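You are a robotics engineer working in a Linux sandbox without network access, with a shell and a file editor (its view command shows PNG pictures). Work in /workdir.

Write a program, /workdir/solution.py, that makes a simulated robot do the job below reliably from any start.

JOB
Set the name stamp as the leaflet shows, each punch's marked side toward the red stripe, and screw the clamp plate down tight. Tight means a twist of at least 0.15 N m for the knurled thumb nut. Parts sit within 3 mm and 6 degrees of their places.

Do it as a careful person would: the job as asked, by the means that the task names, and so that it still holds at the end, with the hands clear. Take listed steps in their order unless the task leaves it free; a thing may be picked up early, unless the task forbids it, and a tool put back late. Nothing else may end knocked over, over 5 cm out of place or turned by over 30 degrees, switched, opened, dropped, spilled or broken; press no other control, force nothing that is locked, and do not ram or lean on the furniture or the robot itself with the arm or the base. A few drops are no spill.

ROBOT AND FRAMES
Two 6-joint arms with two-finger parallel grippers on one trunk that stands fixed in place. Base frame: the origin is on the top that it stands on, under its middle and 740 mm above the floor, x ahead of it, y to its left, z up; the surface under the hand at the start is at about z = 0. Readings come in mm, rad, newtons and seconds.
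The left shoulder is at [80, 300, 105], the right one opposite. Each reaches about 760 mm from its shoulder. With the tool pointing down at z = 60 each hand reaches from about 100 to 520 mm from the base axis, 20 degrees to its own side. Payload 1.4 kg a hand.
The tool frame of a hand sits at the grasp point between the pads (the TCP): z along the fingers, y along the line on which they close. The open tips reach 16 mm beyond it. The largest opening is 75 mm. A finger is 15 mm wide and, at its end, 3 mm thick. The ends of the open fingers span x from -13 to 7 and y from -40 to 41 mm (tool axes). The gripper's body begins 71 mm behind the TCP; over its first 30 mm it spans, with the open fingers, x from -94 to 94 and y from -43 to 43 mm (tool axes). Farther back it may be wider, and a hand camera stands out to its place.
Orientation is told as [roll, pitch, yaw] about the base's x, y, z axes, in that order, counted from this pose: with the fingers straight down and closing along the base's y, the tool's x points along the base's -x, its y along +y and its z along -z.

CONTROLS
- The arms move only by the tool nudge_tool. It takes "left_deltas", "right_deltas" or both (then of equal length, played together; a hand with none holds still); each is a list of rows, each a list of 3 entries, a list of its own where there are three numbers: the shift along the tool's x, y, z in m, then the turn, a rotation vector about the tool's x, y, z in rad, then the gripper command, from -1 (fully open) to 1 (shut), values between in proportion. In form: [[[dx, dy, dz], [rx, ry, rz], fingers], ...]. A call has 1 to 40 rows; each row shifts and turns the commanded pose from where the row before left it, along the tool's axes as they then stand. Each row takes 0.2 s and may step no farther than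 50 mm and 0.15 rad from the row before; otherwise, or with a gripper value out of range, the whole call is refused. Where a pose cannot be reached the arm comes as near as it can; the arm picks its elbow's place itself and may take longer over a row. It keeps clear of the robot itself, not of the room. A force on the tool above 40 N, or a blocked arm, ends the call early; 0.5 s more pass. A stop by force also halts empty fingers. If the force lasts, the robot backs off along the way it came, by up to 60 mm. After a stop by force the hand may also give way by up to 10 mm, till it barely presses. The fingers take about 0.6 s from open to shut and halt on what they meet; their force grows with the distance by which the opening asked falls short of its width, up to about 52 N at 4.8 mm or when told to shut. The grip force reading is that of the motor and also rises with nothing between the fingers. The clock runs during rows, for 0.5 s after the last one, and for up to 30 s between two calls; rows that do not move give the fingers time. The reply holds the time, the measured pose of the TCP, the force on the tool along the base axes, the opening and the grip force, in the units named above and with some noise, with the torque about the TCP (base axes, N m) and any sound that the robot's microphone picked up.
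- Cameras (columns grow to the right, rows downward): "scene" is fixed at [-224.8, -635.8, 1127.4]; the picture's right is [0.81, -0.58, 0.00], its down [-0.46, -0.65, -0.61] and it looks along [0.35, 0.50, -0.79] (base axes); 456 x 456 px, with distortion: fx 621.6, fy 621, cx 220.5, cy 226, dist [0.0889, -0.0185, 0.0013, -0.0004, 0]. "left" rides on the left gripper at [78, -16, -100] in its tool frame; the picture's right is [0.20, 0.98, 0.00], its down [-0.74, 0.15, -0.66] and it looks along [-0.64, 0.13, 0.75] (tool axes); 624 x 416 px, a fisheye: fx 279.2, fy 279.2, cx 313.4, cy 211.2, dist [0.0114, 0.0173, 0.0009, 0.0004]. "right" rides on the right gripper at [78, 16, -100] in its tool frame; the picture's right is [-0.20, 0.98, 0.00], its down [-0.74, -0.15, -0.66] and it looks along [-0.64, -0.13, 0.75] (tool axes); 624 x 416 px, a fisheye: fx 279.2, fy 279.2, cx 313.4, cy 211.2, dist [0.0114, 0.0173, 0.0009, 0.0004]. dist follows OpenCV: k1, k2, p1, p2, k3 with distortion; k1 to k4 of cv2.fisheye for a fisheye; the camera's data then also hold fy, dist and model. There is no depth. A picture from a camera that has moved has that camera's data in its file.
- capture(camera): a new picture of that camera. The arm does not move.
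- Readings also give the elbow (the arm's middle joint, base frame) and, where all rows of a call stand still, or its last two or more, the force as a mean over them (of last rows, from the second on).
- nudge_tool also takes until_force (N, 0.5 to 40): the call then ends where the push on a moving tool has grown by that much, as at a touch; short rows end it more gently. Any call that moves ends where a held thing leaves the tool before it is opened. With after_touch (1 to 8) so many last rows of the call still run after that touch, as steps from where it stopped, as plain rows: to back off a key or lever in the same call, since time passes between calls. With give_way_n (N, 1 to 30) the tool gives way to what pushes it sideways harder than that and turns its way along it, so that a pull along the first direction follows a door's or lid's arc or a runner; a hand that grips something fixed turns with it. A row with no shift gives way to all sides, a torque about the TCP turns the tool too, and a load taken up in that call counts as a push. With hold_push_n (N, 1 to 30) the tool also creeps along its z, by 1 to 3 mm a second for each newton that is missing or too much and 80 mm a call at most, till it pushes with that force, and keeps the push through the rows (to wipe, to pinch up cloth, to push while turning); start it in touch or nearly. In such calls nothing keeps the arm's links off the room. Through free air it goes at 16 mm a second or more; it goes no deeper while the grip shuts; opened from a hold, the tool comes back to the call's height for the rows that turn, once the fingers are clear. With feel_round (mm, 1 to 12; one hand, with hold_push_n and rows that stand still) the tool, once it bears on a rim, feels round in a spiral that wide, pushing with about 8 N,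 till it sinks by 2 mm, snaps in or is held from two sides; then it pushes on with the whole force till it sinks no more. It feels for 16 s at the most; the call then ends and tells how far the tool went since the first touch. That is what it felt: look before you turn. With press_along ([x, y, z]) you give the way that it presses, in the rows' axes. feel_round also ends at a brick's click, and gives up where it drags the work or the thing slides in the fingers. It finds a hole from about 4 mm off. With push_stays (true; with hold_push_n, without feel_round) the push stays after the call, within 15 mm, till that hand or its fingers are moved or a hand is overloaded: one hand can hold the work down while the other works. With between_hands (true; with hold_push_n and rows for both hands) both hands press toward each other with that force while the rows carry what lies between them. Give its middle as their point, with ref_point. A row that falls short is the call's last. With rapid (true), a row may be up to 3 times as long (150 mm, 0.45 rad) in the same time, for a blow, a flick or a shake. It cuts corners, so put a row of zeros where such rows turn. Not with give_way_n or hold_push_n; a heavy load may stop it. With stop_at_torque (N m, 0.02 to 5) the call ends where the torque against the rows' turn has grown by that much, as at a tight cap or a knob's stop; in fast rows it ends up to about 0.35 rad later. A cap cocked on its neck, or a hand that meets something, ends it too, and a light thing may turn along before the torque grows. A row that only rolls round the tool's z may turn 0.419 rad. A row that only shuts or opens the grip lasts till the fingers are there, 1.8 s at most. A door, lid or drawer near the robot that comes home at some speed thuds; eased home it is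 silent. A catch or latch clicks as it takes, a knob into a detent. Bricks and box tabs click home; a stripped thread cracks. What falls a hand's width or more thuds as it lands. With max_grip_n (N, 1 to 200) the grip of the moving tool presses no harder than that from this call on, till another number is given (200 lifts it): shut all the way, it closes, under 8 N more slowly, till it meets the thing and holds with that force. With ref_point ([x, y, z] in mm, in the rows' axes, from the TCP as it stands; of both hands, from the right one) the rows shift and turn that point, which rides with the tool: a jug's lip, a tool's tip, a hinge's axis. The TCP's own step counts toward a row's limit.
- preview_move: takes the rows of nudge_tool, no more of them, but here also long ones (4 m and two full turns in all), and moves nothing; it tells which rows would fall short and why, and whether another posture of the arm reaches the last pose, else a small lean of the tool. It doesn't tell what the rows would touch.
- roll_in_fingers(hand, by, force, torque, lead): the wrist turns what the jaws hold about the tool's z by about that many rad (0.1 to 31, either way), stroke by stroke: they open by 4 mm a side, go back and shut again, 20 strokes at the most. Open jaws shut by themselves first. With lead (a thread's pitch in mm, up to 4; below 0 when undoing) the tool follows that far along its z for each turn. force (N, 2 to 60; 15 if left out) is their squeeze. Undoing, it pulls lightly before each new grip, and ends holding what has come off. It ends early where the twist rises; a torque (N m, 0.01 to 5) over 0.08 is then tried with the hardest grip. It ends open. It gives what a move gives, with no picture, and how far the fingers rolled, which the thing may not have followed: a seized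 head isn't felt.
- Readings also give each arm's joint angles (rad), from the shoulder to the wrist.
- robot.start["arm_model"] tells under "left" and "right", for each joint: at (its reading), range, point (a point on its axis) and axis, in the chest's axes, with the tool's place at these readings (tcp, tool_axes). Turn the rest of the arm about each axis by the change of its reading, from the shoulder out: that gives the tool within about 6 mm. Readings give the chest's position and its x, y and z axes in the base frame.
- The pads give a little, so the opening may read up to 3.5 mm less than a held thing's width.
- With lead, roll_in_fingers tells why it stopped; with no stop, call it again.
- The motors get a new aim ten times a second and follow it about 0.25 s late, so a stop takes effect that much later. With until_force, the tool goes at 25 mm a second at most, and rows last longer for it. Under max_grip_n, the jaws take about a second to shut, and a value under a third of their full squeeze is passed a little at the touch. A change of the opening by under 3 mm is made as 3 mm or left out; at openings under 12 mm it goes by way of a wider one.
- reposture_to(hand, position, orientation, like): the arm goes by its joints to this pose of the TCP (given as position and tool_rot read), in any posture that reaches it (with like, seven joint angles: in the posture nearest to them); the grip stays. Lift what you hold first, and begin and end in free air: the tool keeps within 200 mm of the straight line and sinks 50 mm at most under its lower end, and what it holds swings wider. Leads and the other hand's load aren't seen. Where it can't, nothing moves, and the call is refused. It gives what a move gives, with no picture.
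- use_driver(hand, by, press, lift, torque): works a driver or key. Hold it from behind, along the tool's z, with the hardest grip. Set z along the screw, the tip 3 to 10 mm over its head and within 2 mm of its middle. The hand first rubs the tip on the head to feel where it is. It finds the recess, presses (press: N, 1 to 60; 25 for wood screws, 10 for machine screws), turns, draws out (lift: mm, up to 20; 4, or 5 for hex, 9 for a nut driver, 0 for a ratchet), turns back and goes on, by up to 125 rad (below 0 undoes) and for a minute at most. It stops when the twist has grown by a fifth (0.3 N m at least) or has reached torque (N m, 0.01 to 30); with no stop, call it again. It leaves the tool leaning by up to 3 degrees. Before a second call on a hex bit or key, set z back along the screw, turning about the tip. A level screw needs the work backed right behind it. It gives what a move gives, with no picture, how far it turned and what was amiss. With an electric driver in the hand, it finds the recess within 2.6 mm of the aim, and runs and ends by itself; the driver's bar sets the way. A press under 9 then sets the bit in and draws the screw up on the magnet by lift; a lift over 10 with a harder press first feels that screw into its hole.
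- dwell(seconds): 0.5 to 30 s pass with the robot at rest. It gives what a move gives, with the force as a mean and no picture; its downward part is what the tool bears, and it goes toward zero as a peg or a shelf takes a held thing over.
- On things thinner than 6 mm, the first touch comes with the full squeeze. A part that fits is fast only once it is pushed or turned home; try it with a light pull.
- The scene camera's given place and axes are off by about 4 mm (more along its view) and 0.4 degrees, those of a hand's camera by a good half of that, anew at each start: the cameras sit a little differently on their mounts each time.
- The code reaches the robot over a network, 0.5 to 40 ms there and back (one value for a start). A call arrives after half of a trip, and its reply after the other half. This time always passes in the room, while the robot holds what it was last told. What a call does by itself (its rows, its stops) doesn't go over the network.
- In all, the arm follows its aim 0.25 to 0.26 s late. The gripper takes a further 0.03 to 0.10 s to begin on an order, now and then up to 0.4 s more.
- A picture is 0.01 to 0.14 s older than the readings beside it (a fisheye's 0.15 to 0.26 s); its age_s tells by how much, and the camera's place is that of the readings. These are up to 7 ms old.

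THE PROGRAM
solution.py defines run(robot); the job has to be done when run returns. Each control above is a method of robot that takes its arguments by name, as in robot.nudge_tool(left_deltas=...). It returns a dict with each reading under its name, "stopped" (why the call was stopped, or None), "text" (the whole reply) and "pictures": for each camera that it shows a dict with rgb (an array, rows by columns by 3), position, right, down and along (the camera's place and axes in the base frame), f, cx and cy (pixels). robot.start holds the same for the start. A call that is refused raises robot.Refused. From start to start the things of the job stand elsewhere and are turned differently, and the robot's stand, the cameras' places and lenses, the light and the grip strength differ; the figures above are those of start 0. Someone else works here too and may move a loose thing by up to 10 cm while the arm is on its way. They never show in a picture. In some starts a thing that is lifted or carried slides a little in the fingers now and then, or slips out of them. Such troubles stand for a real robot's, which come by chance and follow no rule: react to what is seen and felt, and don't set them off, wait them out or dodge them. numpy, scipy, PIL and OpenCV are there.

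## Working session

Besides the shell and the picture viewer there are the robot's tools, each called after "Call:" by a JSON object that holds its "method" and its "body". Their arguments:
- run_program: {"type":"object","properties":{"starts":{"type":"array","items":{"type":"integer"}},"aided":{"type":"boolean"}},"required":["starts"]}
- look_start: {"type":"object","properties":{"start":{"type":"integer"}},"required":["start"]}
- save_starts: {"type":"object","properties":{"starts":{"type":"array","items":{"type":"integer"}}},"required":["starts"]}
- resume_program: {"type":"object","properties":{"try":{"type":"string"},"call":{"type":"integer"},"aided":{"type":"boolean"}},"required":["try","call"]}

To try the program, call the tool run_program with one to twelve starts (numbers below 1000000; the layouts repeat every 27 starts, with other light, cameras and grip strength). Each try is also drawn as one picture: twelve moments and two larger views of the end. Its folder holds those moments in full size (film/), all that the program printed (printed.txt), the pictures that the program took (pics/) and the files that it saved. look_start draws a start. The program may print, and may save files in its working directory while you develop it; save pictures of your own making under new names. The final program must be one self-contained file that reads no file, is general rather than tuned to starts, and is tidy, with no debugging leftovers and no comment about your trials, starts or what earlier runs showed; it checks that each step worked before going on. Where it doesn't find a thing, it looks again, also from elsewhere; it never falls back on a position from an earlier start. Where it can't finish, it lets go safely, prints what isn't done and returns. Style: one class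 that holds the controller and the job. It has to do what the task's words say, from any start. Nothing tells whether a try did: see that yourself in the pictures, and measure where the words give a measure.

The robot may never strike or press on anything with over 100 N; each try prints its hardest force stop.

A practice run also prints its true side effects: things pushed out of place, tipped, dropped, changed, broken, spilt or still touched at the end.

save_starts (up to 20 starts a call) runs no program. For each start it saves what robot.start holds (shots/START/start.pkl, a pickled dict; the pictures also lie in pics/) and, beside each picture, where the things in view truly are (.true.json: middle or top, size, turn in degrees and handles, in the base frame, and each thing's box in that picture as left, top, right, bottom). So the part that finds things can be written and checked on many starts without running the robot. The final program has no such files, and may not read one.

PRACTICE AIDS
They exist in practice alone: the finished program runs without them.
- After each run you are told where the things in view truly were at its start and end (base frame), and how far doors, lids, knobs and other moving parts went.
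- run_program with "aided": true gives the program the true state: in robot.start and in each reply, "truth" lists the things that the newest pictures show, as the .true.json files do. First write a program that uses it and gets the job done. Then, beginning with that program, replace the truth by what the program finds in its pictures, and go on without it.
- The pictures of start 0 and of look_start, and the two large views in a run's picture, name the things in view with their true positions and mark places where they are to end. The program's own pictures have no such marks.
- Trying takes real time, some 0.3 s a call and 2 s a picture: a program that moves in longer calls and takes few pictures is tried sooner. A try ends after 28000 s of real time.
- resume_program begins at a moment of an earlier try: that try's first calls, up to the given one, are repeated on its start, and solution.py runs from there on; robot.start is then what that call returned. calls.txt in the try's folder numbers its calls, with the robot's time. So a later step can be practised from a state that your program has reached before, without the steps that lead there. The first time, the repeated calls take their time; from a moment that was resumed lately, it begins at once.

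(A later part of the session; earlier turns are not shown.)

```bash
cd /workdir && cat src/d_vision.py
```

```text
    # What stands where

    def metal(self):
        return [box(self.holder, *HOLDER, 0, HOLDER_TOP), *self.boxes_of(self.plate)]

    def ground(self, points):
        """The height of the table, the mat, the holder or the plate at given places."""
        heights = np.zeros(points.shape[:-1])
        for place, half in [box(np.eye(4), *np.add(MAT, 1), 0, MAT_TOP), *self.metal()]:
            inside = (abs((points - place[:3, 3])[..., :2] @ place[:2, :2]) < half[:2]).all(-1)
            heights = np.where(inside, place[2, 3] + half[2], heights)
        return heights

    def pocket(self, row, index):
        """The pose of a punch that sits in a pocket."""
        x, letters = LINES[row]
        y = (index - (len(letters) - 1) / 2) * PITCH
        return self.holder @ pose((x, y, POCKET_FLOOR), -np.pi / 2 * Z)

    def boxes_of(self, thing, place=None):
        place = thing.pose if place is None else place
        if thing.kind == "punch":
            return [box(place, *FOOT), box(place, *SHANK[:3], 31)]
        if thing.kind == "plate":
            return [box(place, *PLATE, 0, PLATE_THICK)]
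        return [box(place @ turned(Z, angle), NUT_RADIUS, 0.6 * NUT_RADIUS, 0, NUT_HIGH)
                for angle in np.pi / 3 * np.arange(3)]

    def trunk(self):
        """Boxes around the robot's mast and the feet of its arms."""
        solids = [box(self.base, 52, 52, 0, 90), box(self.base, 32, 32, 0, 600)]
        for arm in self.arms:
            foot = self.base @ arm.foot
            solids += [box(foot, 38, 102, 0, 5), box(foot, 45, 45, 0, 150)]
        return solids

    def solids(self, but=()):
        """Boxes around all that stands on the mat and the table."""
        solids = self.trunk()
        for side in (1, -1):
            solids += [box(self.holder @ pose((0, side * STUD_Y, 0)), 4, 4, 28, STUD_TOP),
                       box(pose((PLATE_X, side * 90, 0)), 42, 7, 0, REST_TOP)]
        if not any(self.holder is other for other in but):
            solids.append(box(self.holder, *HOLDER, 0, HOLDER_TOP))
        for thing in [self.plate, *self.things]:
            if not any(thing is other for other in but):
                solids += self.boxes_of(thing)
        return solids

    def hidden(self, view, points, solids, grown=0.0):
        """Which points lie behind or in one of the solids, seen from the camera."""
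        eye, hit = view.pose[:3, 3], np.zeros(len(points), bool)
        rays = (points - eye).astype(np.float32)
        for place, half in solids:
            start = (eye - place[:3, 3]) @ place[:3, :3]
            along = place[:3, :3].T.astype(np.float32) @ rays.T + 1e-6
            a, b = ((side * (half + grown) - start)[:, None].astype(np.float32) / along
                    for side in (-1, 1))
            enter, leave = np.minimum(a, b).max(0), np.maximum(a, b).min(0)
            hit |= (enter < leave) & (enter < 0.995) & (leave > 0)
        return hit

    # Pictures

    def hand_points(self, arm, gap, step):
        """Points on the hand in the tool frame, one array for each convex piece."""
        pieces = [(piece + gap / 2 * Y) * (1, side, 1)
                  for piece in skin(FINGER, step) for side in (1, -1)]
        return pieces + skin(PALM, 2 * step) + skin(WRIST, 2 * step)

    def new_view(self, picture, place, arm=None):
        """A picture made ready for measuring, with the hand's own pixels masked."""
        rgb = cv2.GaussianBlur(picture["rgb"].astype(np.float32), (0, 0), 0.6)
        hand = np.zeros(rgb.shape[:2], np.uint8)
        if arm:
            for piece in self.hand_points(arm, arm.gap, 6):
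                outline = pixels(picture, moved(inv(arm.camera), piece)).round().astype(np.int32)
                cv2.fillConvexPoly(hand, cv2.convexHull(outline), 1)
            grey = np.median(rgb[ndimage.binary_erosion(hand, iterations=8)], axis=0) + 5
            rgb *= grey.mean() / grey
        red, green, blue = rgb.transpose(2, 0, 1)
        light, top = (red + blue) / 2, np.maximum(np.maximum(red, green), blue)
        colour = (np.maximum(red, green) - np.minimum(red, blue)) / (top + 20)
        lit = cv2.erode((cv2.blur(top, (5, 5)) > 6).astype(np.float32), np.ones((9, 9)))
        clear = lit * (1 - cv2.dilate(hand, np.ones((3, 3))))
        return SimpleNamespace(
            lens=picture, pose=place, lit=lit, clear=clear,
            margin=cv2.distanceTransform(np.pad(clear, 1).astype(np.uint8), cv2.DIST_L2, 5)[1:-1, 1:-1],
            channels=np.array([light, 200 * (green - red) / (green + red + 20),
                               200 * (blue - green) / (blue + green + 20),
                               200 * colour + np.maximum(light - 85, 0) / 1.5]))

    def framed(self, view, cameras, points):
        """Whether things at the points lie wholly in a view like this one, from camera poses."""
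        local = moved(inv(cameras), points)
        return sample(view.margin, pixels(view.lens, local)) * norm(local, axis=-1) > 17 * view.lens["f"]

    def find_edges(self, view, edges, change, reach):
        """Searches across each edge point, so many pixels to both sides, for the steepest rise.
        Gives the pixels, the search directions, which points are in view and which were found."""
        at, ahead, aside = (project(view, moved(change, edges[:, :3] + step / 2))
                            for step in (0, edges[:, 3:6], edges[:, 6:9]))
        across = (ahead - at)[:, ::-1] * (1, -1)
        across *= (np.sign(((aside - at) * across).sum(1)) / (norm(across, axis=1) + 1e-9))[:, None]
        steps = np.arange(-reach - 1, reach + 1.1, 0.5)
        line = at[:, None] + steps[:, None] * across[:, None]
        where = np.broadcast_arrays(edges[:, 9:10], line[..., 1], line[..., 0])
        profile = ndimage.map_coordinates(view.channels, where, order=1, mode="nearest")
        rise = 2 * ndimage.gaussian_filter1d(profile, 1.5, order=1) * sample(view.clear, line)
        peak = rise[:, 2:-2].argmax(1) + 2
        before, best, after = (rise[np.arange(len(peak)), peak + i] for i in (-1, 0, 1))
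        offset = steps[peak] + np.clip((after - before) / (2 * best - before - after + 1e-6), -2, 2) / 4
        seen = sample(view.clear, at) > 0.99
        found = seen & (best > 5) & (best >= before) & (best >= after)
        return at + offset[:, None] * across, across, seen, found

    def align(self, view, edges, pivot, doubt, reaches, six=np.zeros(6)):
        """Fits edges to a picture by a twist about the pivot, whose covariance is the doubt."""
        to_pivot, nudges = inv(pivot), np.vstack([np.zeros(6), 1e-4 * np.eye(6)])
        for reach in reaches:
            change = pivot @ twisted(six) @ to_pivot
            target, across, seen, found = self.find_edges(view, edges, change, reach)
            found &= (edges[:, 10] == 0) | (reach <= 3)
            for width in np.maximum(0.5, reach / np.array([2, 3, 5])):
                at = project(view, moved(pivot @ twisted(six + nudges) @ to_pivot, edges[:, :3]))
                off = ((at - target) * across).sum(-1)
                slope = (off[1:] - off[0]) / 1e-4
                weighted = slope * found / (1 + (off[0] / width) ** 2) / max(1, reach / 3) ** 2
                left = doubt @ inv(np.eye(6) + weighted @ slope.T @ doubt)
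                six = left @ weighted @ (six @ slope - off[0])
        good = found & (abs(off[0]) < 1.2)
        return SimpleNamespace(six=six, doubt=left, change=pivot @ twisted(six) @ to_pivot,
                               seen=seen, good=good, share=good.sum() / max(seen.sum(), 10))

    def placed(self, edges, place):
        turn = place[:3, :3].T
        return np.hstack([moved(place, edges[:, :3]), edges[:, 3:6] @ turn, edges[:, 6:9] @ turn,
                          edges[:, 9:]])

    def mat_edges(self, view):
        edges = rectangle(MAT_TOP * Z, MAT, 1, GREEN, 4, step=8)
        edges[((view.pose[:3, 3] - edges[:, :3]) * edges[:, 6:9]).sum(1) < 0, 2] = FELT_BOTTOM
        return edges

    def holder_edges(self, view):
        """The holder's outline, and those rims of empty pockets whose wall faces the camera."""
        taken = [thing.seat for thing in self.things]
        edges = [self.placed(rectangle(HOLDER_TOP * Z, HOLDER, 1, LIGHT, 2), self.holder)]
        for seat in (seat for seat in SEATS if seat not in taken):
            rim = rectangle((HOLDER_TOP - POCKET_FLOOR) * Z, POCKET[::-1], -1, LIGHT, 2.5, fine=True)
            rim = self.placed(rim, self.pocket(*seat))
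            sight = rim[:, :3] - view.pose[:3, 3]
            edges.append(rim[(sight * rim[:, 6:9]).sum(1) > (sight ** 2).sum(1) / 700])
        return np.vstack(edges)

    def plate_edges(self, place):
        edges = [rectangle(x * X + PLATE_THICK * Z, half, -1, LIGHT, 2, fine=True)
                 for x, half in SLOTS] + [rectangle(PLATE_THICK * Z, PLATE, 1, LIGHT, 5)]
        return self.placed(np.vstack(edges), place)

    def in_sight(self, view, edges):
        inside = sample(view.lit, project(view, edges[:, :3])) > 0
        return edges[inside][~self.hidden(view, edges[inside, :3] + Z, self.solids())]

    def register(self, arm, view):
        """Finds the camera's true pose from the station's edges and calibrates the arm by it."""
        keep = np.exp(-abs(arm.q - arm.last_look).max() / 0.3)
        fade = np.r_[np.ones(30), np.full(6, keep)]
        arm.model, arm.last_look = arm.model * fade, arm.q
        arm.doubt = arm.doubt * np.outer(fade, fade) + np.diag(ARM_SPREAD ** 2 * (1.0001 - fade ** 2))
        models = arm.model + np.vstack([np.zeros(36), 1e-4 * np.eye(36)])
        cameras = self.tool(arm, model=models) @ arm.camera
        view.pose = cameras[0]
        slope = twist(inv(cameras[1:]) @ view.pose).T / 1e-4
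        doubt = slope @ arm.doubt @ slope.T
        fixed = self.in_sight(view, np.vstack([self.mat_edges(view), self.holder_edges(view)]))
        edges = fixed
        if self.plate_is_landmark:
            edges = np.vstack([fixed, self.in_sight(view, self.plate_edges(self.plate.pose))])
        fit = self.align(view, edges, view.pose, doubt, (7, 3, 2))
        wider = arm.doubt + np.diag(ARM_SPREAD ** 2) / 30
        wide = slope @ wider @ slope.T
        for guess in self.random.multivariate_normal(np.zeros(6), wide, 6 if arm.looks > 2 else 16):
            if fit.share > 0.85 or fit.seen.sum() < 30:
                break
            other = self.align(view, edges, view.pose, wide, (30, 20, 14, 7, 3, 2), guess)
            if other.share > fit.share + 0.1:
                fit, doubt, arm.doubt = other, wide, wider
        good, seen = (np.add.reduceat(np.r_[part, 0], [0, len(fixed)]) for part in (fit.good, fit.seen))
        if good[0] > 0.75 * seen[0] > 40 and good[1] < 0.3 * seen[1] and seen[1] > 60:
            self.plate_is_landmark = False
            if not self.plate.seat:
                self.lost.append(self.plate)
            return self.register(arm, view)
        view.sure = fit.share > (0.6 if arm.looks else 0.8) and fit.good.sum() > 25
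        view.fit = fit  # DBG
        if view.sure:
            gain = arm.doubt @ slope.T @ inv(doubt)
            arm.doubt -= gain @ (doubt - fit.doubt) @ gain.T
            seen_from = inv(fit.change) @ view.pose
            for _ in range(2):
                arm.model += gain @ twist(inv(seen_from) @ self.tool(arm) @ arm.camera)
            view.pose, arm.looks = seen_from, arm.looks + 1

    def look(self, arm):
        picture = self.robot.capture(camera=arm.name)["pictures"][arm.name]
        view = self.new_view(picture, None, arm)
        if arm.held:
            arm.held.pose = self.tool(arm) @ arm.held.grasp
        self.register(arm, view)
        if arm.held:
            arm.held.pose = self.tool(arm) @ arm.held.grasp
        return view

    def mount_camera(self, arm):
        """Finds where the camera sits on the hand, from the open fingers in the first picture."""
        view = self.new_view(self.robot.start["pictures"][arm.name], arm.camera, arm)
        arm.window, view.clear = view, view.lit
        edges = np.vstack([edge(*((np.array([a, b]) + arm.gap / 2 * Y) * (1, side, 1)),
                                out * (1, side, 1), PLAIN, step=2)
                           for a, b, out in FINGER_EDGES for side in (1, -1)])
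        fit = self.align(view, edges, np.eye(4), np.diag([5.0, 4, 6, 0, 0, 0]), (10, 5, 2))
        if fit.share > 0.45:
            arm.camera = inv(fit.change) @ arm.camera

    # Letters

    def letter_patterns(self):
        """Each letter at each turn as seen on a small disc, and the part that its face covers."""
        disc = grid(np.arange(-7, 7.1, 0.7), np.arange(-7, 7.1, 0.7), 0)
        disc = disc[norm(disc, axis=1) < 7.4]
        angles = np.radians(np.arange(0, 360, 6))
        local = moved(turned(Z, -angles), disc)
        face = np.tile((abs(local[..., :2]) < (6.8, 5.7)).all(-1), (len(STROKES), 1))
        face = face / face.sum(1, keepdims=True)
        ink = np.vstack([stroke_image(letter, local, 0.45) for letter in STROKES])
        ink -= (ink * face).sum(1, keepdims=True)
        ink *= face / np.sqrt((ink ** 2 * face).sum(1, keepdims=True))
        return SimpleNamespace(disc=disc, angles=angles, face=face.T, ink=ink.T)

    def guess_letter(self, view, middle):
        """The letter and the pose of the upright punch whose face best matches near a point."""
        patterns, middles = self.patterns, middle + grid(range(-2, 3), range(-2, 3), 0)
        patches = sample(view.channels[LIGHT], project(view, middles[:, None] + patterns.disc))
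        spread = np.sqrt(abs(patches ** 2 @ patterns.face - (patches @ patterns.face) ** 2))
        match = (patches @ patterns.ink / (spread + 2)).reshape(len(middles), len(STROKES), -1)
        at, letter, angle = lowest(-match)
        place = pose(middles[at] - FACE_Z * Z, patterns.angles[angle] * Z)
        return list(STROKES)[letter], place, match.max()

    def fit_letter(self, view, letter, place):
        """Shifts and turns a punch in the plane of its face till its letter matches the picture.
        Gives the pose and the correlation."""
        points = grid(np.arange(-6.5, 6.6, 0.5), np.arange(-5.5, 5.6, 0.5), FACE_Z)
        ink = stroke_image(letter, points, 0.2 + norm(view.pose[:3, 3] - place[:3, 3]) / 900)
        nudges = twisted(np.vstack([np.zeros(6), np.diag([.2, .2, 0, 0, 0, .04])[[0, 1, 5]]]))
        for _ in range(6):
            at = project(view, moved(place @ nudges, points))
            shown = sample(view.clear, at[0]) > 0.99
            if shown.mean() < 0.35:
                return place, 0.0
            light = sample(view.channels[LIGHT], at[:, shown])
            terms = np.column_stack([*(light[0] - light[1:]), ink[shown], np.ones(shown.sum())])
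            step = np.clip(np.linalg.lstsq(terms, light[0], rcond=None)[0][:3], -4, 4)
            place = place @ pose((.2 * step[0], .2 * step[1], 0), .04 * step[2] * Z)
        return place, np.corrcoef(light[0] + 1e-3 * ink[shown], ink[shown])[0, 1]

    def read_letter(self, view, middle):
        letter, place, match = self.guess_letter(view, middle)
        if match > 0.55:
            letter, place, _ = self.guess_letter(view, place[:3, 3] + FACE_Z * Z)
            place, match = self.fit_letter(view, letter, place)
        return letter, place, match

    def letters_in(self, view):
        """The upright punches that a picture shows from above: letter, pose and correlation."""
        eye, height = view.pose[:3, 3], MAT_TOP + FACE_Z
        span = min(1.4 * (eye[2] - height), 240)
        xs, ys = (np.arange(max(c - span, -half - 70), min(c + span, half + 70))
                  for c, half in zip(eye, MAT))
        points = plane(xs, ys, height)
        at = project(view, points)
        light = sample(view.channels[LIGHT], at).astype(np.float32)
        around = cv2.morphologyEx(light, cv2.MORPH_OPEN, np.ones((6, 6)))
        white = cv2.blur((light - around) / (around + 40), (10, 10))
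        white = cv2.GaussianBlur(white, (0, 0), 2) * sample(view.clear, at)
        peaks = (white == cv2.dilate(white, np.ones((13, 13)))) & (white > 0.15)
        middles = points[peaks][np.argsort(-white[peaks])]
        seated = [solid for thing in self.things if thing.seat for solid in self.boxes_of(thing)]
        known = self.hidden(view, middles, seated, 1) | self.hidden(view, middles - 12 * Z, self.metal(), 1)
        pockets, found = np.array([self.pocket(*seat)[:2, 3] for seat in SEATS]), []
        for middle in middles[~known][:24]:
            sunk, standing = (eye + (middle - eye) * (floor + FACE_Z - eye[2]) / (height - eye[2])
                              for floor in (POCKET_FLOOR, self.ground(middle)))
            in_pocket = norm(pockets - sunk[:2], axis=1).min() < 4
            letter, place, match = self.read_letter(view, sunk if in_pocket else standing)
            if match > 0.86 and all(norm(place[:3, 3] - other[1][:3, 3]) > 8 for other in found):
                found.append((letter, place, match))
        return found

    def side_contrast(self, view, punch, place, side):
        """How uneven a broad side of an upright punch looks; None where it isn't seen well."""
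        points = moved(place, grid(range(-4, 5), side * SHANK[1], MARK_Z + np.arange(-3, 4)))
        sight, at = view.pose[:3, 3] - points[0], project(view, points)
        if (norm(sight) > 280 or side * sight @ place[:3, 1] < 0.45 * norm(sight)
                or sample(view.clear, at).min() < 0.99
                or self.hidden(view, points[::2], self.solids(but=[punch]), 1.5).any()):
            return None
        light = sample(view.channels[LIGHT], at)
        return light.std() / (light.mean() + 10)

    # Outlines

    def cover(self, view, solids, grown):
        """The pixels that some solids cover."""
        covered = np.zeros(view.clear.shape, np.uint8)
        for place, half in solids:
            long = np.eye(3)[half.argmax()]
            cuts = np.linspace(-half.max(), half.max(), int(half.max() / 25) + 2)
            for a, b in zip(cuts, cuts[1:]):
                piece = place @ pose((a + b) / 2 * long), half * (1 - long) + (b - a) / 2 * long + grown
                outline = project(view, corners(piece))
                if np.ptp(outline, axis=0).max() < 400:
                    cv2.fillConvexPoly(covered, cv2.convexHull(outline.round().astype(np.int32)), 1)
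        return covered > 0

    def likeness(self, view, kind):
        """For each pixel, 1 where it has the colour of a punch's or a nut's top and -1 where it
        hasn't; 0 where the hand or something known may be seen, but for bare metal tops."""
        tops = self.cover(view, [box(place, *half[:2] - 1.5, half[2], half[2])
                                 for place, half in self.metal()], 0)
        pockets = [box(self.pocket(*seat), *POCKET[::-1], *[HOLDER_TOP - POCKET_FLOOR] * 2) for seat in SEATS]
        known = self.cover(view, self.solids(but=[self.holder, self.plate]) + pockets, 1.5)
        shown = view.clear * ~(known | (self.cover(view, self.metal(), 1.5) & ~tops))
        light = view.channels[LIGHT]
        blue = view.channels[BLUE] - np.percentile(view.channels[BLUE][view.clear > 0], 30)
        if kind == "punch":
            bright = np.percentile(np.r_[light[tops & (shown > 0)], 0], 70)
            like = np.minimum(blue - 18, np.where(tops, 0.6 * bright - light, np.inf))
        else:
            like = np.maximum(-8 - blue, np.where(tops, -np.inf, light - 200))
        like = np.where(shown > 0, np.clip(like / 3, -1, 1), -1).astype(np.float32)
        return shown * cv2.morphologyEx(like, cv2.MORPH_CLOSE, np.ones((9, 9)))

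    def edge_field(self, view):
        """A picture's edges as complex numbers: their strength, and twice their direction."""
        light = np.log(cv2.GaussianBlur(view.lens["rgb"].astype(np.float32), (0, 0), 0.8) + 20)
        field = ((cv2.Sobel(light, -1, 0, 1) - 1j * cv2.Sobel(light, -1, 1, 0)) ** 2).sum(-1)
        strength = np.sqrt(abs(field)).astype(np.float32) + 1e-6
        return field / strength / (cv2.dilate(strength, np.ones((5, 5))) + 0.15) * view.clear

    def fit_outline(self, views, kind, places, spread):
        """Moves each of some poses till the thing's edges lie on those of the pictures. Gives the
        better ones of these poses, the best first, and how well they match."""
        rows, fields = creases(kind), [self.edge_field(view) for view in views]
        for scale in (1, 1, 0.7, 0.5, 0.35, 0.25, 0.2, 0.15, 0.1):
            steps = self.random.normal(size=(len(places), max(12, 150 // len(places)), 6))
            steps[:, 0] = 0
            middles = moved(places, rows[:, 0]).mean(1, keepdims=True)
            tried = about(middles, twisted(steps * scale * spread)) @ places[:, None]
            scores, total = 0, 0
            for view, field in zip(views, fields):
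                sight = moved(inv(places), view.pose[None, :3, 3]) - rows[:, 0]
                facing = (sight[:, :, None] * rows[:, 2:]).sum(-1).max(-1) > 0.1 * norm(sight, axis=-1)
                start, end = (project(view, moved(places, rows[:, 0] + part * rows[:, 1])) for part in (0, 1))
                along = ((end - start) @ (1, 1j) + 1e-6)[:, None]
                weights = facing[:, None] * abs(along)
                weights /= weights.sum(-1, keepdims=True)
                at = project(view, moved(tried, rows[:, 0]))
                field = ndimage.gaussian_filter(field, max(3 * scale - 0.9, 0))
                scores += (weights * sample(field, at) * (abs(along) / along) ** 2).real.sum(-1)
                total += np.maximum((weights * sample(view.clear, at)).sum(-1), 0.8)
            scores /= total
            order = np.argsort(-scores.max(1))[:max(8, int(len(places) * (1 if scale > 0.6 else 0.5)))]
            places, matches = tried[order, scores[order].argmax(1)], scores[order].max(1)
        return places, matches

    def refit(self, view, kind, place, spread):
        places, matches = self.fit_outline([view], kind, np.tile(place, (16, 1, 1)), spread)
        return places[0], matches[0]

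    def fit_plate(self, views, place, spread, reaches=(9, 3, 2)):
        """Fits the plate's edges to pictures. Gives its pose and the share of the edges found."""
        doubt, good, seen = np.diag(np.square(spread)), 0, 10
        for view in views:
            fit = self.align(view, self.plate_edges(place), place, doubt, reaches)
            place, doubt = fit.change @ place, fit.doubt
            good, seen = good + fit.good.sum(), seen + fit.seen.sum()
        return place, good / seen

    def measure(self, view, thing):
        """Where a picture shows a thing, near to its noted pose; None if it isn't there."""
        place = thing.pose
        if thing is self.plate:
            for spread, reaches, needed in (((2, 2, 0, 0, 0, 0.02), (9, 3, 2), 0.8),
                                            ((3, 3, 3, 0.03, 0.1, 0.02), (14, 7, 3, 2), 0.55)):
                place, match = self.fit_plate([view], thing.pose, spread, reaches)
                self.say("   measure plate", twist(inv(thing.pose) @ place) * [1, 1, 1, 57, 57, 57], round(match, 2))  # DBG
                if match > needed:
                    return place
            return None
        if thing.letter:
            starts = pose(grid(range(-6, 7, 3), range(-6, 7, 3), 0)) @ place
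            read, match = max((self.fit_letter(view, thing.letter, start) for start in starts),
                              key=lambda fit: fit[1])
            self.say("   measure letter", thing.letter, twist(inv(thing.pose) @ read) * [1, 1, 1, 57, 57, 57], round(match, 2))  # DBG
            if match > 0.68:
                return read
            if match > 0.5:
                place = read
            elif self.troubles < 2:
                return None
        turn = 0.15 * (thing.kind == "punch")
        place, match = self.refit(view, thing.kind, place, (3, 3, 0, 0, 0, turn))
        self.say("   measure outline", thing.kind, thing.letter, twist(inv(thing.pose) @ place) * [1, 1, 1, 57, 57, 57], round(match, 2))  # DBG
        return place if match > 0.33 - 0.02 * min(self.troubles, 4) else None

    def has_slid(self, view, arm):
        """Looks whether the thing in a hand has slid down in the fingers, and notes how far."""
        thing = arm.held
        starts = pose(np.outer(range(-18, 0), Z)) @ thing.pose
        places, matches = self.fit_outline([view], thing.kind, starts, (0.3, 0.3, 1, 0, 0, 0))
        slid = matches[0] > self.refit(view, thing.kind, thing.pose, (0.3, 0.3, 0.3, 0, 0, 0))[1] + 0.12
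        if slid:
            self.say("   slid", (places[0] - thing.pose)[:3, 3], "%.2f" % matches[0])  # DBG
            thing.pose, thing.grasp = places[0], inv(self.tool(arm)) @ places[0]
        return slid
```

```bash
cd /workdir && cat src/f_search.py
```

```text
    # Finding things

    def find_station(self):
        """Finds the mat in the scene camera, which tells roughly where the robot stands."""
        picture = self.robot.capture(camera="scene")["pictures"]["scene"]
        view = self.new_view(picture, camera_pose(picture))
        points = plane(np.arange(-100, 800, 4), np.arange(-800, 800, 4), MAT_TOP)
        green = view.channels[GREEN] - np.percentile(view.channels[GREEN], 94) + 25
        green = np.clip(sample(green, project(view, points)), -15, 15)
        patches = [(2, 0, 0, *MAT), (-1, 0, 0, *np.add(MAT, 40)), (-2, HOLDER_X, 0, *HOLDER),
                   (-2, PLATE_X, 0, *PLATE)]
        mat = best_place(points, green, patches, np.radians(np.arange(-20, 20.1, 1)))
        self.base = inv(mat @ pose(-MAT_TOP * Z))

    def top_view(self, points, images):
        """The mean of one image for each view of this search, at the points that they show."""
        total, count = 0, 0.3
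        for view, image in zip(self.views, images):
            sight = view.pose[:3, 3] - points
            values = sample(image, project(view, points)) * (sight[..., 2] > 0.5 * norm(sight, axis=-1))
            total, count = total + values, count + abs(values)
        return total / count

    def colourless(self, points):
        """From -1 to 1, how far the views of this search agree on grey or white at the points."""
        return self.top_view(points, [view.clear * np.clip(2 - abs(view.channels[GREEN]) / 5, -1, 1)
                                      for view in self.views])

    def before_leaflet(self, points):
        sheet = moved(inv(self.leaflet.pose), points)
        return (sheet[..., 0] < 0) | (abs(sheet[..., 1]) > self.leaflet.half)

    def find_leaflet(self):
        """Finds the leaflet's lower edge, where the wood ends and the paper begins."""
        points = plane(np.arange(MAT[0] + 2, 300, 2), np.arange(-450, 450, 2), 6)
        patches = [(1, 8, 0, 8, LEAFLET_HALF), (-1, -8, 0, 8, LEAFLET_HALF),
                   (-2, 4, LEAFLET_HALF + 20, 4, 20), (-2, 4, -LEAFLET_HALF - 20, 4, 20)]
        foot = best_place(points, self.colourless(points), patches, np.radians(np.arange(-15, 15.1, 0.5)))
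        self.leaflet = SimpleNamespace(pose=foot @ turned(Y, LEAFLET_LEAN), half=LEAFLET_HALF)
        self.say("leaflet", foot[:2, 3], heading(foot) * 57)  # DBG

    def find_plate(self):
        """Finds the plate as a long grey patch, or else where it was last, or on the holder."""
        self.look_over(self.plate.pose[:3, 3], 260)
        points = plane(np.arange(-260, 261, 3), np.arange(-460, 461, 3), REST_TOP)
        open_ground = (abs(points - self.holder[:3, 3])[..., :2] > np.add(HOLDER, 8)).any(-1)
        grey = self.colourless(points) * open_ground * self.before_leaflet(points)
        patch = best_place(points, grey, [(2, 0, 0, *PLATE), (-1, 0, 0, *np.add(PLATE, 20))],
                           np.radians(range(-90, 90, 2)))
        for rough in (patch, self.plate.pose, self.holder):
            views, fits = self.close_views(rough[:3, 3]), []
            for height, turn, tilt in grid((MAT_TOP, REST_TOP, 30, 45), (0, np.pi), (-0.35, 0, 0.35)):
                place = pose((*rough[:2, 3], height), (heading(rough) + turn) * Z) @ turned(Y, tilt)
                place, _ = self.fit_plate(views, place, (6, 6, 6, 0.15, 0.08, 0.05), (18, 10, 5))
                fits.append(self.fit_plate(views, place, (2, 2, 2, 0.05, 0.02, 0.02), (5, 3, 2)))
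            place, match = max(fits, key=lambda fit: fit[1])
            self.say("  find plate", len(views), twist(rough) * [1, 1, 1, 57, 57, 57], twist(place) * [1, 1, 1, 57, 57, 57], np.array([f[1] for f in fits]))  # DBG
            if match > 0.65:
                self.plate.pose = place
                return
        raise RuntimeError("the plate is not found")

    def outlooks(self, arm):
        """Many safe poses from which an arm can look around: their link angles, and the share of
        the station's edges that each shows."""
        if arm.outlooks is None:
            options = grid(range(-200, 161, 45), range(-420, 421, 60), (85, 120),
                           np.radians(np.arange(0, 360, 30)), (-25, 0, 25))
            tools = hand_poses(options[:, :3], *options[:, 3:].T)
            tools = tools[self.effort(arm, tools) < 3]
            tools = tools[self.clearance(np.maximum(self.relief(), CEILING), tools,
                                         self.outline(arm, 75)[::3]) > 11.9]
            marks = np.vstack([rectangle(MAT_TOP * Z, MAT, 1, GREEN, 4, step=20),
                               rectangle((HOLDER_X, 0, HOLDER_TOP), HOLDER, 1, LIGHT, 2, step=8)])
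            shown = self.framed(arm.window, tools @ arm.camera, marks[:, :3])
            arm.outlooks = self.links_for(arm, tools), shown.mean(1)
        return arm.outlooks

    def sharpness(self, arm, cameras, points, normal):
        """From 0 to 1, how well camera poses show points on surfaces that face the normal."""
        sight = cameras[:, None, :3, 3] - points
        distance = norm(sight, axis=-1)
        return (self.framed(arm.window, cameras, points) * np.clip((280 - distance) / 120, 0, 1)
                * np.clip((sight @ normal / distance - 0.64) / 0.22, 0, 1))

    def inspect(self, points, normal=Z, need=0.5):
        """Looks from places that this search has not used yet till the points are seen well."""
        cameras = [self.tool(arm, self.outlooks(arm)[0]) @ arm.camera for arm in self.arms]
        offers = [self.sharpness(*pair, points, normal) for pair in zip(self.arms, cameras)]
        wanted, eyes = np.full(len(points), need), [view.pose[:3, 3] for view in self.views]
        for _ in range(4 + len(points) // 25):
            choices = []
            for arm, places, offer in zip(self.arms, cameras, offers):
                (links, shown), gain = arm.outlooks, np.minimum(offer, wanted).sum(1) / need
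                for eye in eyes:
                    gain[norm(places[:, :3, 3] - eye, axis=1) < 45] = 0
                gain[(gain < 0.3 + len(points) / 150) | (shown < 0.1)] = 0
                worth = gain * (1 + shown) / (3 + 1.5 * abs(links - arm.q).max(1) + 8 * arm.parked)
                choices.append((worth.max(), arm, worth.argmax(), places, offer))
            worth, arm, index, places, offer = max(choices, key=lambda choice: choice[0])
            if worth <= 0:
                return
            eyes.append(places[index, :3, 3])
            if self.look_from(arm, arm.outlooks[0][index]):
                wanted = np.maximum(wanted - offer[index], 0)

    def look_from(self, arm, links):
        """Adds a view to this search. Tells whether that worked."""
        arm.opening = 75.0
        try:
            self.travel(arm, links)
        except RuntimeError:
            return False
        view = self.look(arm)
        if view.sure:
            self.views.append(view)
            self.note_letters(view)
        return view.sure

    def calibrate(self, arm):
        """Looks from several postures that show much of the station."""
        links, shown = self.outlooks(arm)
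        worth = shown.copy()
        for _ in range(8):
            best = links[worth.argmax()]
            self.look_from(arm, best)
            if arm.looks >= 3:
                return
            worth *= np.minimum(norm((links - best) * (3, 2, 2, 1, 1, 0.7), axis=1) / 2, 1)
        raise RuntimeError(f"the {arm.name} camera does not find the holder")

    def note_letters(self, view):
        """Notes the punches that a picture shows beyond doubt, or as an earlier picture did."""
        for letter, place, match in self.letters_in(view):
            again = any(letter == other and norm(place[:3, 3] - at) < 2.5 for other, at in self.reads)
            self.reads.append((letter, place[:3, 3]))
            if match < 0.93 and not again:
                continue
            punch = self.thing_at("punch", place[:3, 3])
            if not punch:
                punch = self.new_thing("punch", place)
                self.things.append(punch)
            if match > punch.match and not punch.seat:
                if letter in SYMMETRIC and place[:3, 0] @ punch.pose[:3, 0] < 0:
                    place = place @ turned(Z, np.pi)
                same = letter == punch.letter and place[:3, 0] @ punch.pose[:3, 0] > 0.95
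                punch.sided = letter not in SYMMETRIC or (punch.sided and same)
                punch.letter, punch.pose, punch.match = letter, place, match

    def thing_at(self, kind, point):
        return next((thing for thing in self.things if thing.kind == kind
                     and norm(middle_of(thing)[:2] - point[:2]) < 12), None)

    def forget(self, thing):
        self.things = [other for other in self.things if other is not thing]

    def strays(self, kind):
        """The places where all views agree on the colour of a thing that isn't noted yet."""
        points = plane(np.arange(-250, 251, 2), np.arange(-460, 461, 2), 0)
        points[..., 2] = self.ground(points) + (15 if kind == "punch" else NUT_HIGH)
        solid = self.top_view(points, [self.likeness(view, kind) for view in self.views]) > 0.5
        solid &= self.before_leaflet(points)
        labels, count = ndimage.label(ndimage.binary_opening(solid, np.ones((4, 4))))
        blobs = [points[labels == label + 1] for label in range(count)]
        self.say("strays", kind, [(blob.mean(0)[:2].round().tolist(), len(blob)) for blob in blobs])  # DBG
        return [blob.mean(0) for blob in blobs if 30 < len(blob) < 450]

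    def close_views(self, point):
        """The few views of this search that show a point from nearest."""
        views = [view for view in self.views if self.framed(view, view.pose, point[None])[0]]
        return sorted(views, key=lambda view: norm(view.pose[:3, 3] - point))[:3]

    def examine(self, kind, point):
        """Finds how a stray thing lies, by its edges as seen from several sides."""
        tilts = [(0, 0), (40, 0), (90, 0)] if kind == "nut" else [(0, 0), (0, 90), (99, 0), (180, 0)]
        grounds = np.unique(self.ground(point + grid((-12, 12), (-12, 12), 0)))
        turns = turned(Z, np.radians(range(0, 360, 20)))[:, None] @ resting(kind, tilts)
        starts = (pose(grid(*point[:2], grounds))[:, None, None] @ turns).reshape(-1, 4, 4)
        first = self.random.random() * 2 * np.pi
        for looks in range(5):
            if looks:
                self.inspect(point[None], moved(turned(Z, first + 2.2 * looks), [(0.5, 0, 0.87)])[0])
            views = self.close_views(point)
            if self.thing_at(kind, point) or (looks and not views):
                return
            if len(views) < 2 - (looks > 2):
                continue
            places, matches = self.fit_outline(views, kind, starts, (4, 4, 0, 0, 0, 0.15))
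            place, match = places[0], matches[0]
            alike = (places[:, :3, 2] @ place[:3, 2] > 0.9) & (abs(places[:, 2, 0] ** 2 - place[2, 0] ** 2) < 0.5)
            rival = np.max(matches[~alike], initial=0) if kind == "punch" else 0
            places, matches = self.fit_outline(views, kind, places, (2, 2, 2, 0.2, 0.2, 0.2))
            self.say("  examine", kind, point, len(views), "match %.2f rival %.2f free %.2f" % (match, rival, matches[0]), place[:3, 3], place[:3, 2], places[0][:3, 3], places[0][:3, 2])  # DBG
            if matches[0] > match + 0.13:
                place, match = places[0], matches[0]
            if match > OUTLINE_MATCH[kind] + 0.02 * (4 - looks) and match > rival + 0.025 * (4 - looks):
                self.things.append(self.new_thing(kind, place))
                return
            if looks and match < 0.7 * OUTLINE_MATCH[kind]:
                return

    def look_over(self, middle, radius):
        """Begins a new search: looks over the part of the table that lies around a point."""
        points = grid(range(-200, 201, 20), range(-400, 401, 20), 30)
        self.views, self.reads = [], []
        self.inspect(points[norm(points[:, :2] - middle[:2], axis=1) < radius], need=0.15)

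    def note_strays(self, middle, radius):
        for kind in ("punch", "nut"):
            for point in self.strays(kind):
                if norm(point[:2] - middle[:2]) < radius + 20 and not self.thing_at(kind, point):
                    self.examine(kind, point)
        for punch in self.things:
            for view in self.close_views(punch.pose[:3, 3]) if punch.letter else ():
                self.note_mark(view, punch)
        self.say("things", " ".join("%s%s(%.0f,%.0f)" % (t.letter or t.kind, "" if t.pose[2, 2] > .95 else "~", *t.pose[:2, 3]) for t in self.things if not t.seat))  # DBG

    def search(self, middle=np.zeros(2), radius=500):
        self.look_over(middle, radius)
        self.note_strays(middle, radius)

    def find_again(self, thing, radius):
        """Searches around a thing's last pose. A nut that is still there has the same face up."""
        self.search(thing.pose[:3, 3], radius)
        for nut in self.loose("nut") if thing.kind == "nut" else ():
            near = norm((nut.pose - thing.pose)[:2, 3]) < 30
            if near and nut.pose[:3, 2] @ thing.pose[:3, 2] < -0.5:
                nut.pose = overturned(nut.pose)

    def find_marked_side(self, punch):
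        """Turns the noted pose of a punch with a symmetric letter so that -y is its marked side."""
        self.views = []
        for side in (-1, 1, -1, 1):
            normal = (0.8 * side * punch.pose[:3, 1] + 0.6 * Z)
            seen = len(self.views)
            self.inspect(moved(punch.pose, [MARK_Z * Z]), normal)
            for view in self.views[seen:]:
                self.note_mark(view, punch)
            if punch.sided:
                return

    def note_mark(self, view, punch):
        for side in (-1, 1):
            if punch.sided or self.side_contrast(view, punch, punch.pose, side) is None:
                continue
            place, match = self.refit(view, "punch", punch.pose, (2, 2, 0, 0, 0, 0.03))
            contrast = self.side_contrast(view, punch, place, side)
            self.say("  mark", punch.letter, punch.pose[:2, 3], side, contrast, "%.2f" % match)  # DBG
            if match > OUTLINE_MATCH["punch"] and contrast is not None and abs(contrast - 0.12) > 0.03:
                if (contrast > 0.12) == (side > 0):
                    punch.pose = punch.pose @ turned(Z, np.pi)
                punch.sided = True
```

```bash
cd /workdir && cat src/g_handle.py
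```

```text
    # Planning grasps

    def effort(self, arm, tools):
        """How awkward tool poses are for an arm; infinite where it can't take them and rise."""
        tilt = np.arccos(np.clip(-tools[..., 2, 2], -1, 1))
        costs = np.full(tilt.shape, np.inf)
        level = (tilt < 0.97) & (abs(tools[..., 2, 1]) < min(0.2 + 0.1 * self.troubles, 0.5))
        both = np.stack([tools[level], pose(45 * Z) @ tools[level]])
        links = self.links_for(arm, both, margin=0.1)
        reached = ((links[..., 2] > 0.6) & (arm.side * links[..., 0] > -1.55)).all(0)
        if reached.any():
            level[level], both, links = reached, both[:, reached], links[:, reached]
            cramped = (np.maximum(0.4 - np.minimum(links - LOW, HIGH - links), 0) ** 2).sum(-1)
            room = self.room_from_body(arm, both, links).min(0)
            usable = room > -3 - 2 * self.troubles
            for barred, too_little in arm.barred:
                usable &= (abs(links[0] - barred).max(-1) > 0.4) | (room > too_little + 1.5)
            cost = 30 * cramped.max(0) + (np.maximum(24 - room, 0) / 8) ** 2
            costs[level] = np.where(usable, cost, np.inf) + 4 * tilt[level] ** 2
        return costs

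    def room_from_body(self, arm, tools, links):
        """About how much nearer the hand may come to the arms' feet, the trunk and the upper arm."""
        balls = moved(inv(self.base) @ tools, BALLS[:, :3] * (1, arm.side, 1))
        feet = norm(np.where(Y > 0, abs(balls), balls) - (12, 300, -11), axis=-1) - 131
        trunk = norm(balls - np.clip(balls, (-17, 0, 0), (-17, 0, 79)), axis=-1) - 48
        local = moved(inv(arm.foot @ chain(np.nan_to_num(links))[1]), balls)
        upper = norm(local - np.clip(local, 0, LINKS[2]), axis=-1) - 47
        return (np.min([feet, trunk, upper], 0) - BALLS[:, 3]).min(-1)

    def permitted(self, arm, tool):
        """Asks the robot whether an arm gets down to a pose without meeting its own body."""
        self.make_way(arm)
        tools = pose([45 * Z, 0 * Z]) @ tool
        links, parked = self.links_for(arm, tools, margin=0), self.parking(arm)
        top, goal = links - arm.model[6:12]
        aims = np.vstack([np.linspace(arm.aim, parked, 8)[1:], np.linspace(parked, top, 10)[1:], goal])
        try:
            answer = self.robot.preview_move(**self.rows(arm, aims))["text"]
        except self.robot.Refused:
            return True
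        short = re.search(r"short by ([\d.]+) mm and ([\d.]+) rad; no clear posture", answer)
        if short and float(short[1]) + 100 * float(short[2]) > 3 + 4 * self.troubles:
            self.say("   barred", self.room_from_body(arm, tools, links), answer[:140])  # DBG
            arm.barred.append((links[1], self.room_from_body(arm, tools, links).min()))
            return False
        return True

    def add_crowding(self, costs, relief, tools, outline):
        """Adds to the costs of tool poses for how near the hand comes to things."""
        usable = np.isfinite(costs)
        room = self.clearance(relief, pose(1.5 * Z) @ tools[usable], outline)
        costs[usable] += np.where(room > 1.5, np.maximum(8 - room, 0) ** 2 / 5, np.inf)

    def stopovers(self, thing, relief):
        """Poses in which a thing can be put down on the way."""
        if thing.kind == "plate":
            return pose(grid(PLATE_X, (0, -25, 25), REST_TOP))
        free = (abs(relief[..., 0] - MAT_TOP) < 0.5).astype(np.uint8)
        cells = grid(range(-140, 141, 4), range(-340, 341, 4))
        room = cv2.distanceTransform(free, cv2.DIST_L2, 5)[tuple((cells + RELIEF_SPAN).astype(int).T)]
        worth = np.minimum(room, 45) - abs(cells[:, 1]) / 25 + self.random.random(len(cells))
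        spots, worth = [], np.where(room > 24, worth, 0)
        while len(spots) < 12 and worth.max() > 0:
            spots.append([*cells[worth.argmax()], MAT_TOP])
            worth[norm(cells - spots[-1][:2], axis=1) < 60] = 0
        tilts = [(0, 0)]
        if thing.pose[2, 2] < 0.9:
            tilts += [(0, 90), (99, 0)] if thing.kind == "punch" else [(25, 0), (45, 0), (90, 0), (180, 0)]
        turns = turned(Z, np.radians(np.arange(0, 360, 20)))[:, None] @ resting(thing.kind, tilts)
        return (pose(spots)[:, None, None] @ turns).reshape(-1, 4, 4)

    def plan(self, thing, finish):
        """The cheapest chain of grasps that ends in one which the finish allows; that makes a cost
        for each arm and grasp out of the height map. Gives the chain's first link: arm, grasp,
        and the pose to put the thing down in."""
        grasps, relief = self.grasps[thing.kind], self.relief(but=[thing])
        finish = finish(relief)
        if np.isinf(finish).all():
            raise RuntimeError(f"no hand gets to the place of the {thing.kind}")
        outlines = [self.outline(arm, OPENING[thing.kind]) for arm in self.arms]
        first = np.array([self.effort(arm, thing.pose @ grasps.poses) for arm in self.arms])
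        for costs, outline in zip(first, outlines):
            self.add_crowding(costs, relief, thing.pose @ grasps.poses, outline)
        first += grasps.drawbacks + 3 * self.troubles * self.random.random(first.shape)
        direct = first + finish + (np.inf if thing.kind == "punch" and not thing.sided else 0)
        a, g = lowest(direct)
        link = SimpleNamespace(cost=direct[a, g], thing=thing, arm=self.arms[a],
                               grasp=grasps.poses[g], stopover=None)
        if link.cost < REGRASP or np.isinf(first).all():
            self.say("  plan", thing.letter or thing.kind, thing.pose[:2, 3].round(), "%.1f direct" % link.cost, link.arm.name, grasps.leans[g], grasps.drawbacks[g])  # DBG
            return link
        keep = grasps.plain | (first.min(0) < np.sort(first.min(0))[:40].max())
        poses, places, checked = grasps.poses[keep], self.stopovers(thing, relief), set()
        costs = np.array([[self.effort(arm, place @ poses) for place in places] for arm in self.arms])
        while True:
            cost, (a, g), route = best_route(first[:, keep], costs, finish[:, keep], grasps.drawbacks[keep])
            if cost >= link.cost:
                self.say("  plan", thing.letter or thing.kind, thing.pose[:2, 3].round(), "%.1f direct" % link.cost, link.arm.name, len(checked))  # DBG
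                return link
            if checked.issuperset(route):
                self.say("  plan", thing.letter or thing.kind, thing.pose[:2, 3].round(), "%.1f" % cost, self.arms[a].name, grasps.leans[keep][g], grasps.drawbacks[keep][g], "->", places[route[0]][:2, 3].round(), places[route[0]][:3, 2], len(route), len(checked))  # DBG
                return SimpleNamespace(cost=cost, thing=thing, arm=self.arms[a], grasp=poses[g],
                                       stopover=places[route[0]])
            for place in set(route) - checked:
                checked.add(place)
                for row, outline in zip(costs[:, place], outlines):
                    self.add_crowding(row, relief, places[place] @ poses, outline)

    # Picking up and putting down

    def hover(self, arm, tool):
        """Brings the hand above a tool pose and looks."""
        self.travel(arm, self.links_for(arm, self.above(arm, tool), margin=0))
        if arm.held:
            self.check_grip(arm)
        return self.look(arm)

    def miss(self, thing):
        self.forget(thing)
        self.lost.append(thing)
        self.plate_is_landmark &= thing is not self.plate

    def lose(self, thing, why):
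        self.miss(thing)
        raise RuntimeError(f"the {thing.kind} {why}")

    def opening_for(self, arm, thing, tool):
        """How wide the fingers open around a thing: wider than they have to where there is room."""
        least, relief = WIDE if thing.askew else OPENING[thing.kind], self.relief(but=[thing])
        openings = np.minimum(least + np.array([0, 6, 12]), 75)
        rooms = [self.clearance(relief, pose(5 * Z) @ tool, self.outline(arm, wide)) for wide in openings]
        return float(openings[np.argmax(np.minimum(rooms, 7) + openings / 20)])

    def pick(self, arm, thing, grasp):
        """Looks at a thing from above, grips it, notes how it is held, and lifts it."""
        opening = arm.opening = self.opening_for(arm, thing, thing.pose @ grasp)
        place = self.measure(self.hover(arm, thing.pose @ grasp), thing)
        if place is None:
            self.lose(thing, "is no longer where it was seen")
        thing.pose, goal = place, place @ grasp
        near = pose((np.ptp(corners(self.boxes_of(thing)[-1])[:, 2]) + 3) * Z) @ goal
        self.descend(arm, self.above(arm, goal), near, within=2.0)
        self.descend(arm, goal, within=1.0)
        self.say("   at grasp", twist(inv(goal) @ self.tool(arm)) * [1, 1, 1, 57, 57, 57])  # DBG
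        if norm((self.tool(arm) - goal)[:3, 3]) > 7:
            raise RuntimeError(f"the hand does not get down to the {thing.kind}")
        self.grip(arm, 0)
        if thing.letter and not thing.askew and arm.gap > 2 * FOOT[1] - 2:
            # The fingers have caught the foot instead of the shank.
            self.grip(arm, opening)
            self.glide(arm, pose(2.5 * Z) @ goal, step=1.5)
            self.grip(arm, 0)
        if arm.reply["stopped"] or not self.holds(arm, thing):
            self.grip(arm, opening)
            self.lose(thing, "was missed by the fingers")
        arm.picked_at = self.tool(arm)
        thing.grasp = inv(arm.picked_at) @ thing.pose
        if thing.kind == "punch" and not thing.askew:
            # The pads turn a punch square to themselves.
            axis = thing.grasp[:3, abs(thing.grasp[1, :3]).argmax()]
            thing.grasp = about(10 * Z, pose(turn=np.cross(axis, Y) * np.sign(axis[1]))) @ thing.grasp
        if thing.kind == "plate":
            self.plate_is_landmark = False
        else:
            thing.grasp[1, 3] -= moved(thing.grasp, body(thing.kind))[:, 1].mean()
        thing.pose, arm.held = self.tool(arm) @ thing.grasp, thing
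        self.say("   holds", arm.gap, twist(inv(goal) @ thing.pose @ inv(thing.grasp)) * [1, 1, 1, 57, 57, 57])  # DBG
        self.rise(arm)

    def holds(self, arm, thing):
        least, most = HOLD["punch" if thing.askew else thing.kind]
        return least < arm.gap < most

    def check_grip(self, arm):
        if not self.holds(arm, arm.held):
            raise RuntimeError(f"the {arm.held.kind} has left the fingers")

    def lower_over(self, arm, start, goal, within):
        """Brings what a hand holds to 2.5 mm over the place that it is to enter. A thing that hangs
        lower than noted shows in the picture, or touches too early."""
        thing = arm.held
        if not self.has_slid(self.hover(arm, start), arm):
            height = self.descend(arm, self.above(arm, start), goal, within=within)
            if not height:
                return
            thing.pose = pose(-(height + 2.5) * Z) @ thing.pose
            thing.grasp = inv(self.tool(arm)) @ thing.pose
        raise RuntimeError(f"the {thing.kind} has slid in the fingers")

    def watch_plate(self, view, arm):
        """Notes how the plate lies in the fingers. Tells whether the picture showed that."""
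        for spread, reaches in (((.5, 2, 2, .05, .005, .008), (9, 3, 2)),
                                ((1, 5, 8, .1, .03, .02), (25, 14, 7, 3, 2))):
            place, match = self.fit_plate([view], self.plate.pose, spread, reaches)
            self.say("   plate in hand", twist(inv(self.plate.pose) @ place) * [1, 1, 1, 57, 57, 57], "%.2f" % match, "at", twist(inv(self.holder @ pose(HOLDER_TOP * Z)) @ place) * [1, 1, 1, 57, 57, 57])  # DBG
            if match > 0.55:
                self.plate.pose, self.plate.grasp = place, inv(self.tool(arm)) @ place
                return True
        return False

    def release(self, arm, place, opening):
        """Lets go of a thing that now has the given pose, and lifts the hand off it."""
        arm.held.pose, arm.held = place, None
        self.grip(arm, opening)
        self.rise(arm)

    def put(self, arm, place):
        thing = arm.held
        view = self.hover(arm, place @ inv(thing.grasp))
        if thing.kind == "plate":
            self.watch_plate(view, arm)
        else:
            self.has_slid(view, arm)
        goal = place @ inv(thing.grasp)
        if not self.descend(arm, self.above(arm, goal), pose(4 * Z) @ goal, within=3.0):
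            self.glide(arm, pose(-1.5 * Z) @ goal, step=1.5, free=False)
        off = (self.tool(arm) @ thing.grasp - place)[:3, 3]
        self.say("   put", off)  # DBG
        self.release(arm, pose(off * (1, 1, 0)) @ place, WIDE if thing.askew else OPENING[thing.kind])
        if thing.askew or abs(place[2, 2]) < 0.99 or (thing.kind == "punch" and not thing.letter):
            self.forget(thing)
            self.find_again(thing, 30)

    def put_aside(self, arm):
        """Puts what a hand holds down on the nearest good place, or else back where it was."""
        thing, relief = arm.held, self.relief(but=[arm.held])
        places = self.stopovers(thing, relief)
        tools = places @ inv(thing.grasp)
        costs = self.effort(arm, tools)
        self.add_crowding(costs, relief, tools, self.outline(arm, OPENING[thing.kind]))
        upward = thing.pose[2, :3] if thing.askew else Z
        costs += 40 * (1 - places[:, 2, :3] @ upward) + norm(tools - self.tool(arm), axis=(1, 2)) / 100
        self.put(arm, places[costs.argmin()] if costs.min() < np.inf else arm.picked_at @ thing.grasp)

    def rescue(self, thing):
        """Gets a thing out of a corner in which no square grasp reaches it."""
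        if thing is self.plate:
            self.lose(thing, "can't be reached")
        points, relief = moved(thing.pose, body(thing.kind)), self.relief(but=[thing])
        middle = np.maximum(points.mean(0), (-np.inf, -np.inf, points[:, 2].max() - 8))
        yaws, leans, backs = grid(np.radians(range(0, 360, 10)), range(-55, 56, 5), (0, 3, 6, 9)).T
        tools = hand_poses(middle, yaws, leans, backs + 10)
        skews = np.arccos(np.minimum(abs(tools[:, :3, 1] @ thing.pose[:3, :3]).max(1), 1))
        for _ in range(8):
            costs = np.array([self.effort(arm, tools) + backs / 2 + 10 * skews for arm in self.arms])
            for row, arm in zip(costs, self.arms):
                self.add_crowding(row, relief, tools, self.outline(arm, WIDE))
            costs += 3 * self.troubles * self.random.random(costs.shape)
            a, g = lowest(costs)
            self.say("  rescue", thing.letter or thing.kind, middle, "%.1f" % costs[a, g], self.arms[a].name, yaws[g] * 57.3, leans[g], backs[g], skews[g] * 57.3)  # DBG
            if np.isfinite(costs[a, g]) and self.permitted(self.arms[a], tools[g]):
                thing.askew = True
                self.pick(self.arms[a], thing, inv(thing.pose) @ tools[g])
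                return self.put_aside(self.arms[a])
        self.lose(thing, "can't be reached")

    def loose(self, kind, letter=None):
        """The things that may serve: those with the letter, or else those not read yet."""
        things = [thing for thing in self.things if thing.kind == kind and not thing.seat]
        return ([thing for thing in things if thing.letter == letter]
                or [thing for thing in things if not thing.letter])

    def fetch(self, kind, letter, finish):
        """Gets a thing into a hand, in a grasp that the finish allows. Gives the arm."""
        for _ in range(24):
            if kind != "plate" and not self.loose(kind, letter):
                self.search()
            things = [self.plate] if kind == "plate" else self.loose(kind, letter)
            if not things:
                raise RuntimeError(f"no {kind} {letter or ''} was found")
            for thing in things:
                if thing.letter and not thing.sided:
                    self.find_marked_side(thing)
            link = min((self.plan(thing, finish) for thing in things), key=lambda link: link.cost)
            if not np.isfinite(link.cost):
                self.rescue(link.thing)
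                continue
            if not all(self.permitted(link.arm, place @ link.grasp)
                       for place in (link.thing.pose, link.stopover) if place is not None):
                continue
            self.pick(link.arm, link.thing, link.grasp)
            if link.stopover is None:
                return link.arm
            self.put(link.arm, link.stopover)
        raise RuntimeError(f"the {kind} could not be brought into a good grasp")

    def empty_hands(self):
        for arm in self.arms:
            if arm.held:
                self.grip(arm, 0)
                if self.holds(arm, arm.held):
                    self.put_aside(arm)
                else:
                    self.miss(arm.held)
                    arm.held = None

    def move_away(self, thing):
        link = self.plan(thing, lambda relief: np.zeros((2, len(self.grasps[thing.kind].poses))))
        if np.isfinite(link.cost):
            self.pick(link.arm, thing, link.grasp)
            self.put_aside(link.arm)
        else:
            self.rescue(thing)

    def recover(self):
        """Empties the hands, looks for what has gone missing, and clears the holder and the plate."""
        for arm in self.arms:
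            arm.barred = []
        self.empty_hands()
        while self.lost:
            thing = self.lost[-1]
            if thing is self.plate:
                self.find_plate()
            else:
                self.find_again(thing, 125)
            self.lost = [other for other in self.lost if other is not thing]
        for thing in self.things:
            if not thing.seat and thing.pose[2, 3] > 12 and self.ground(middle_of(thing)) > MAT_TOP + 1:
                self.move_away(thing)
```

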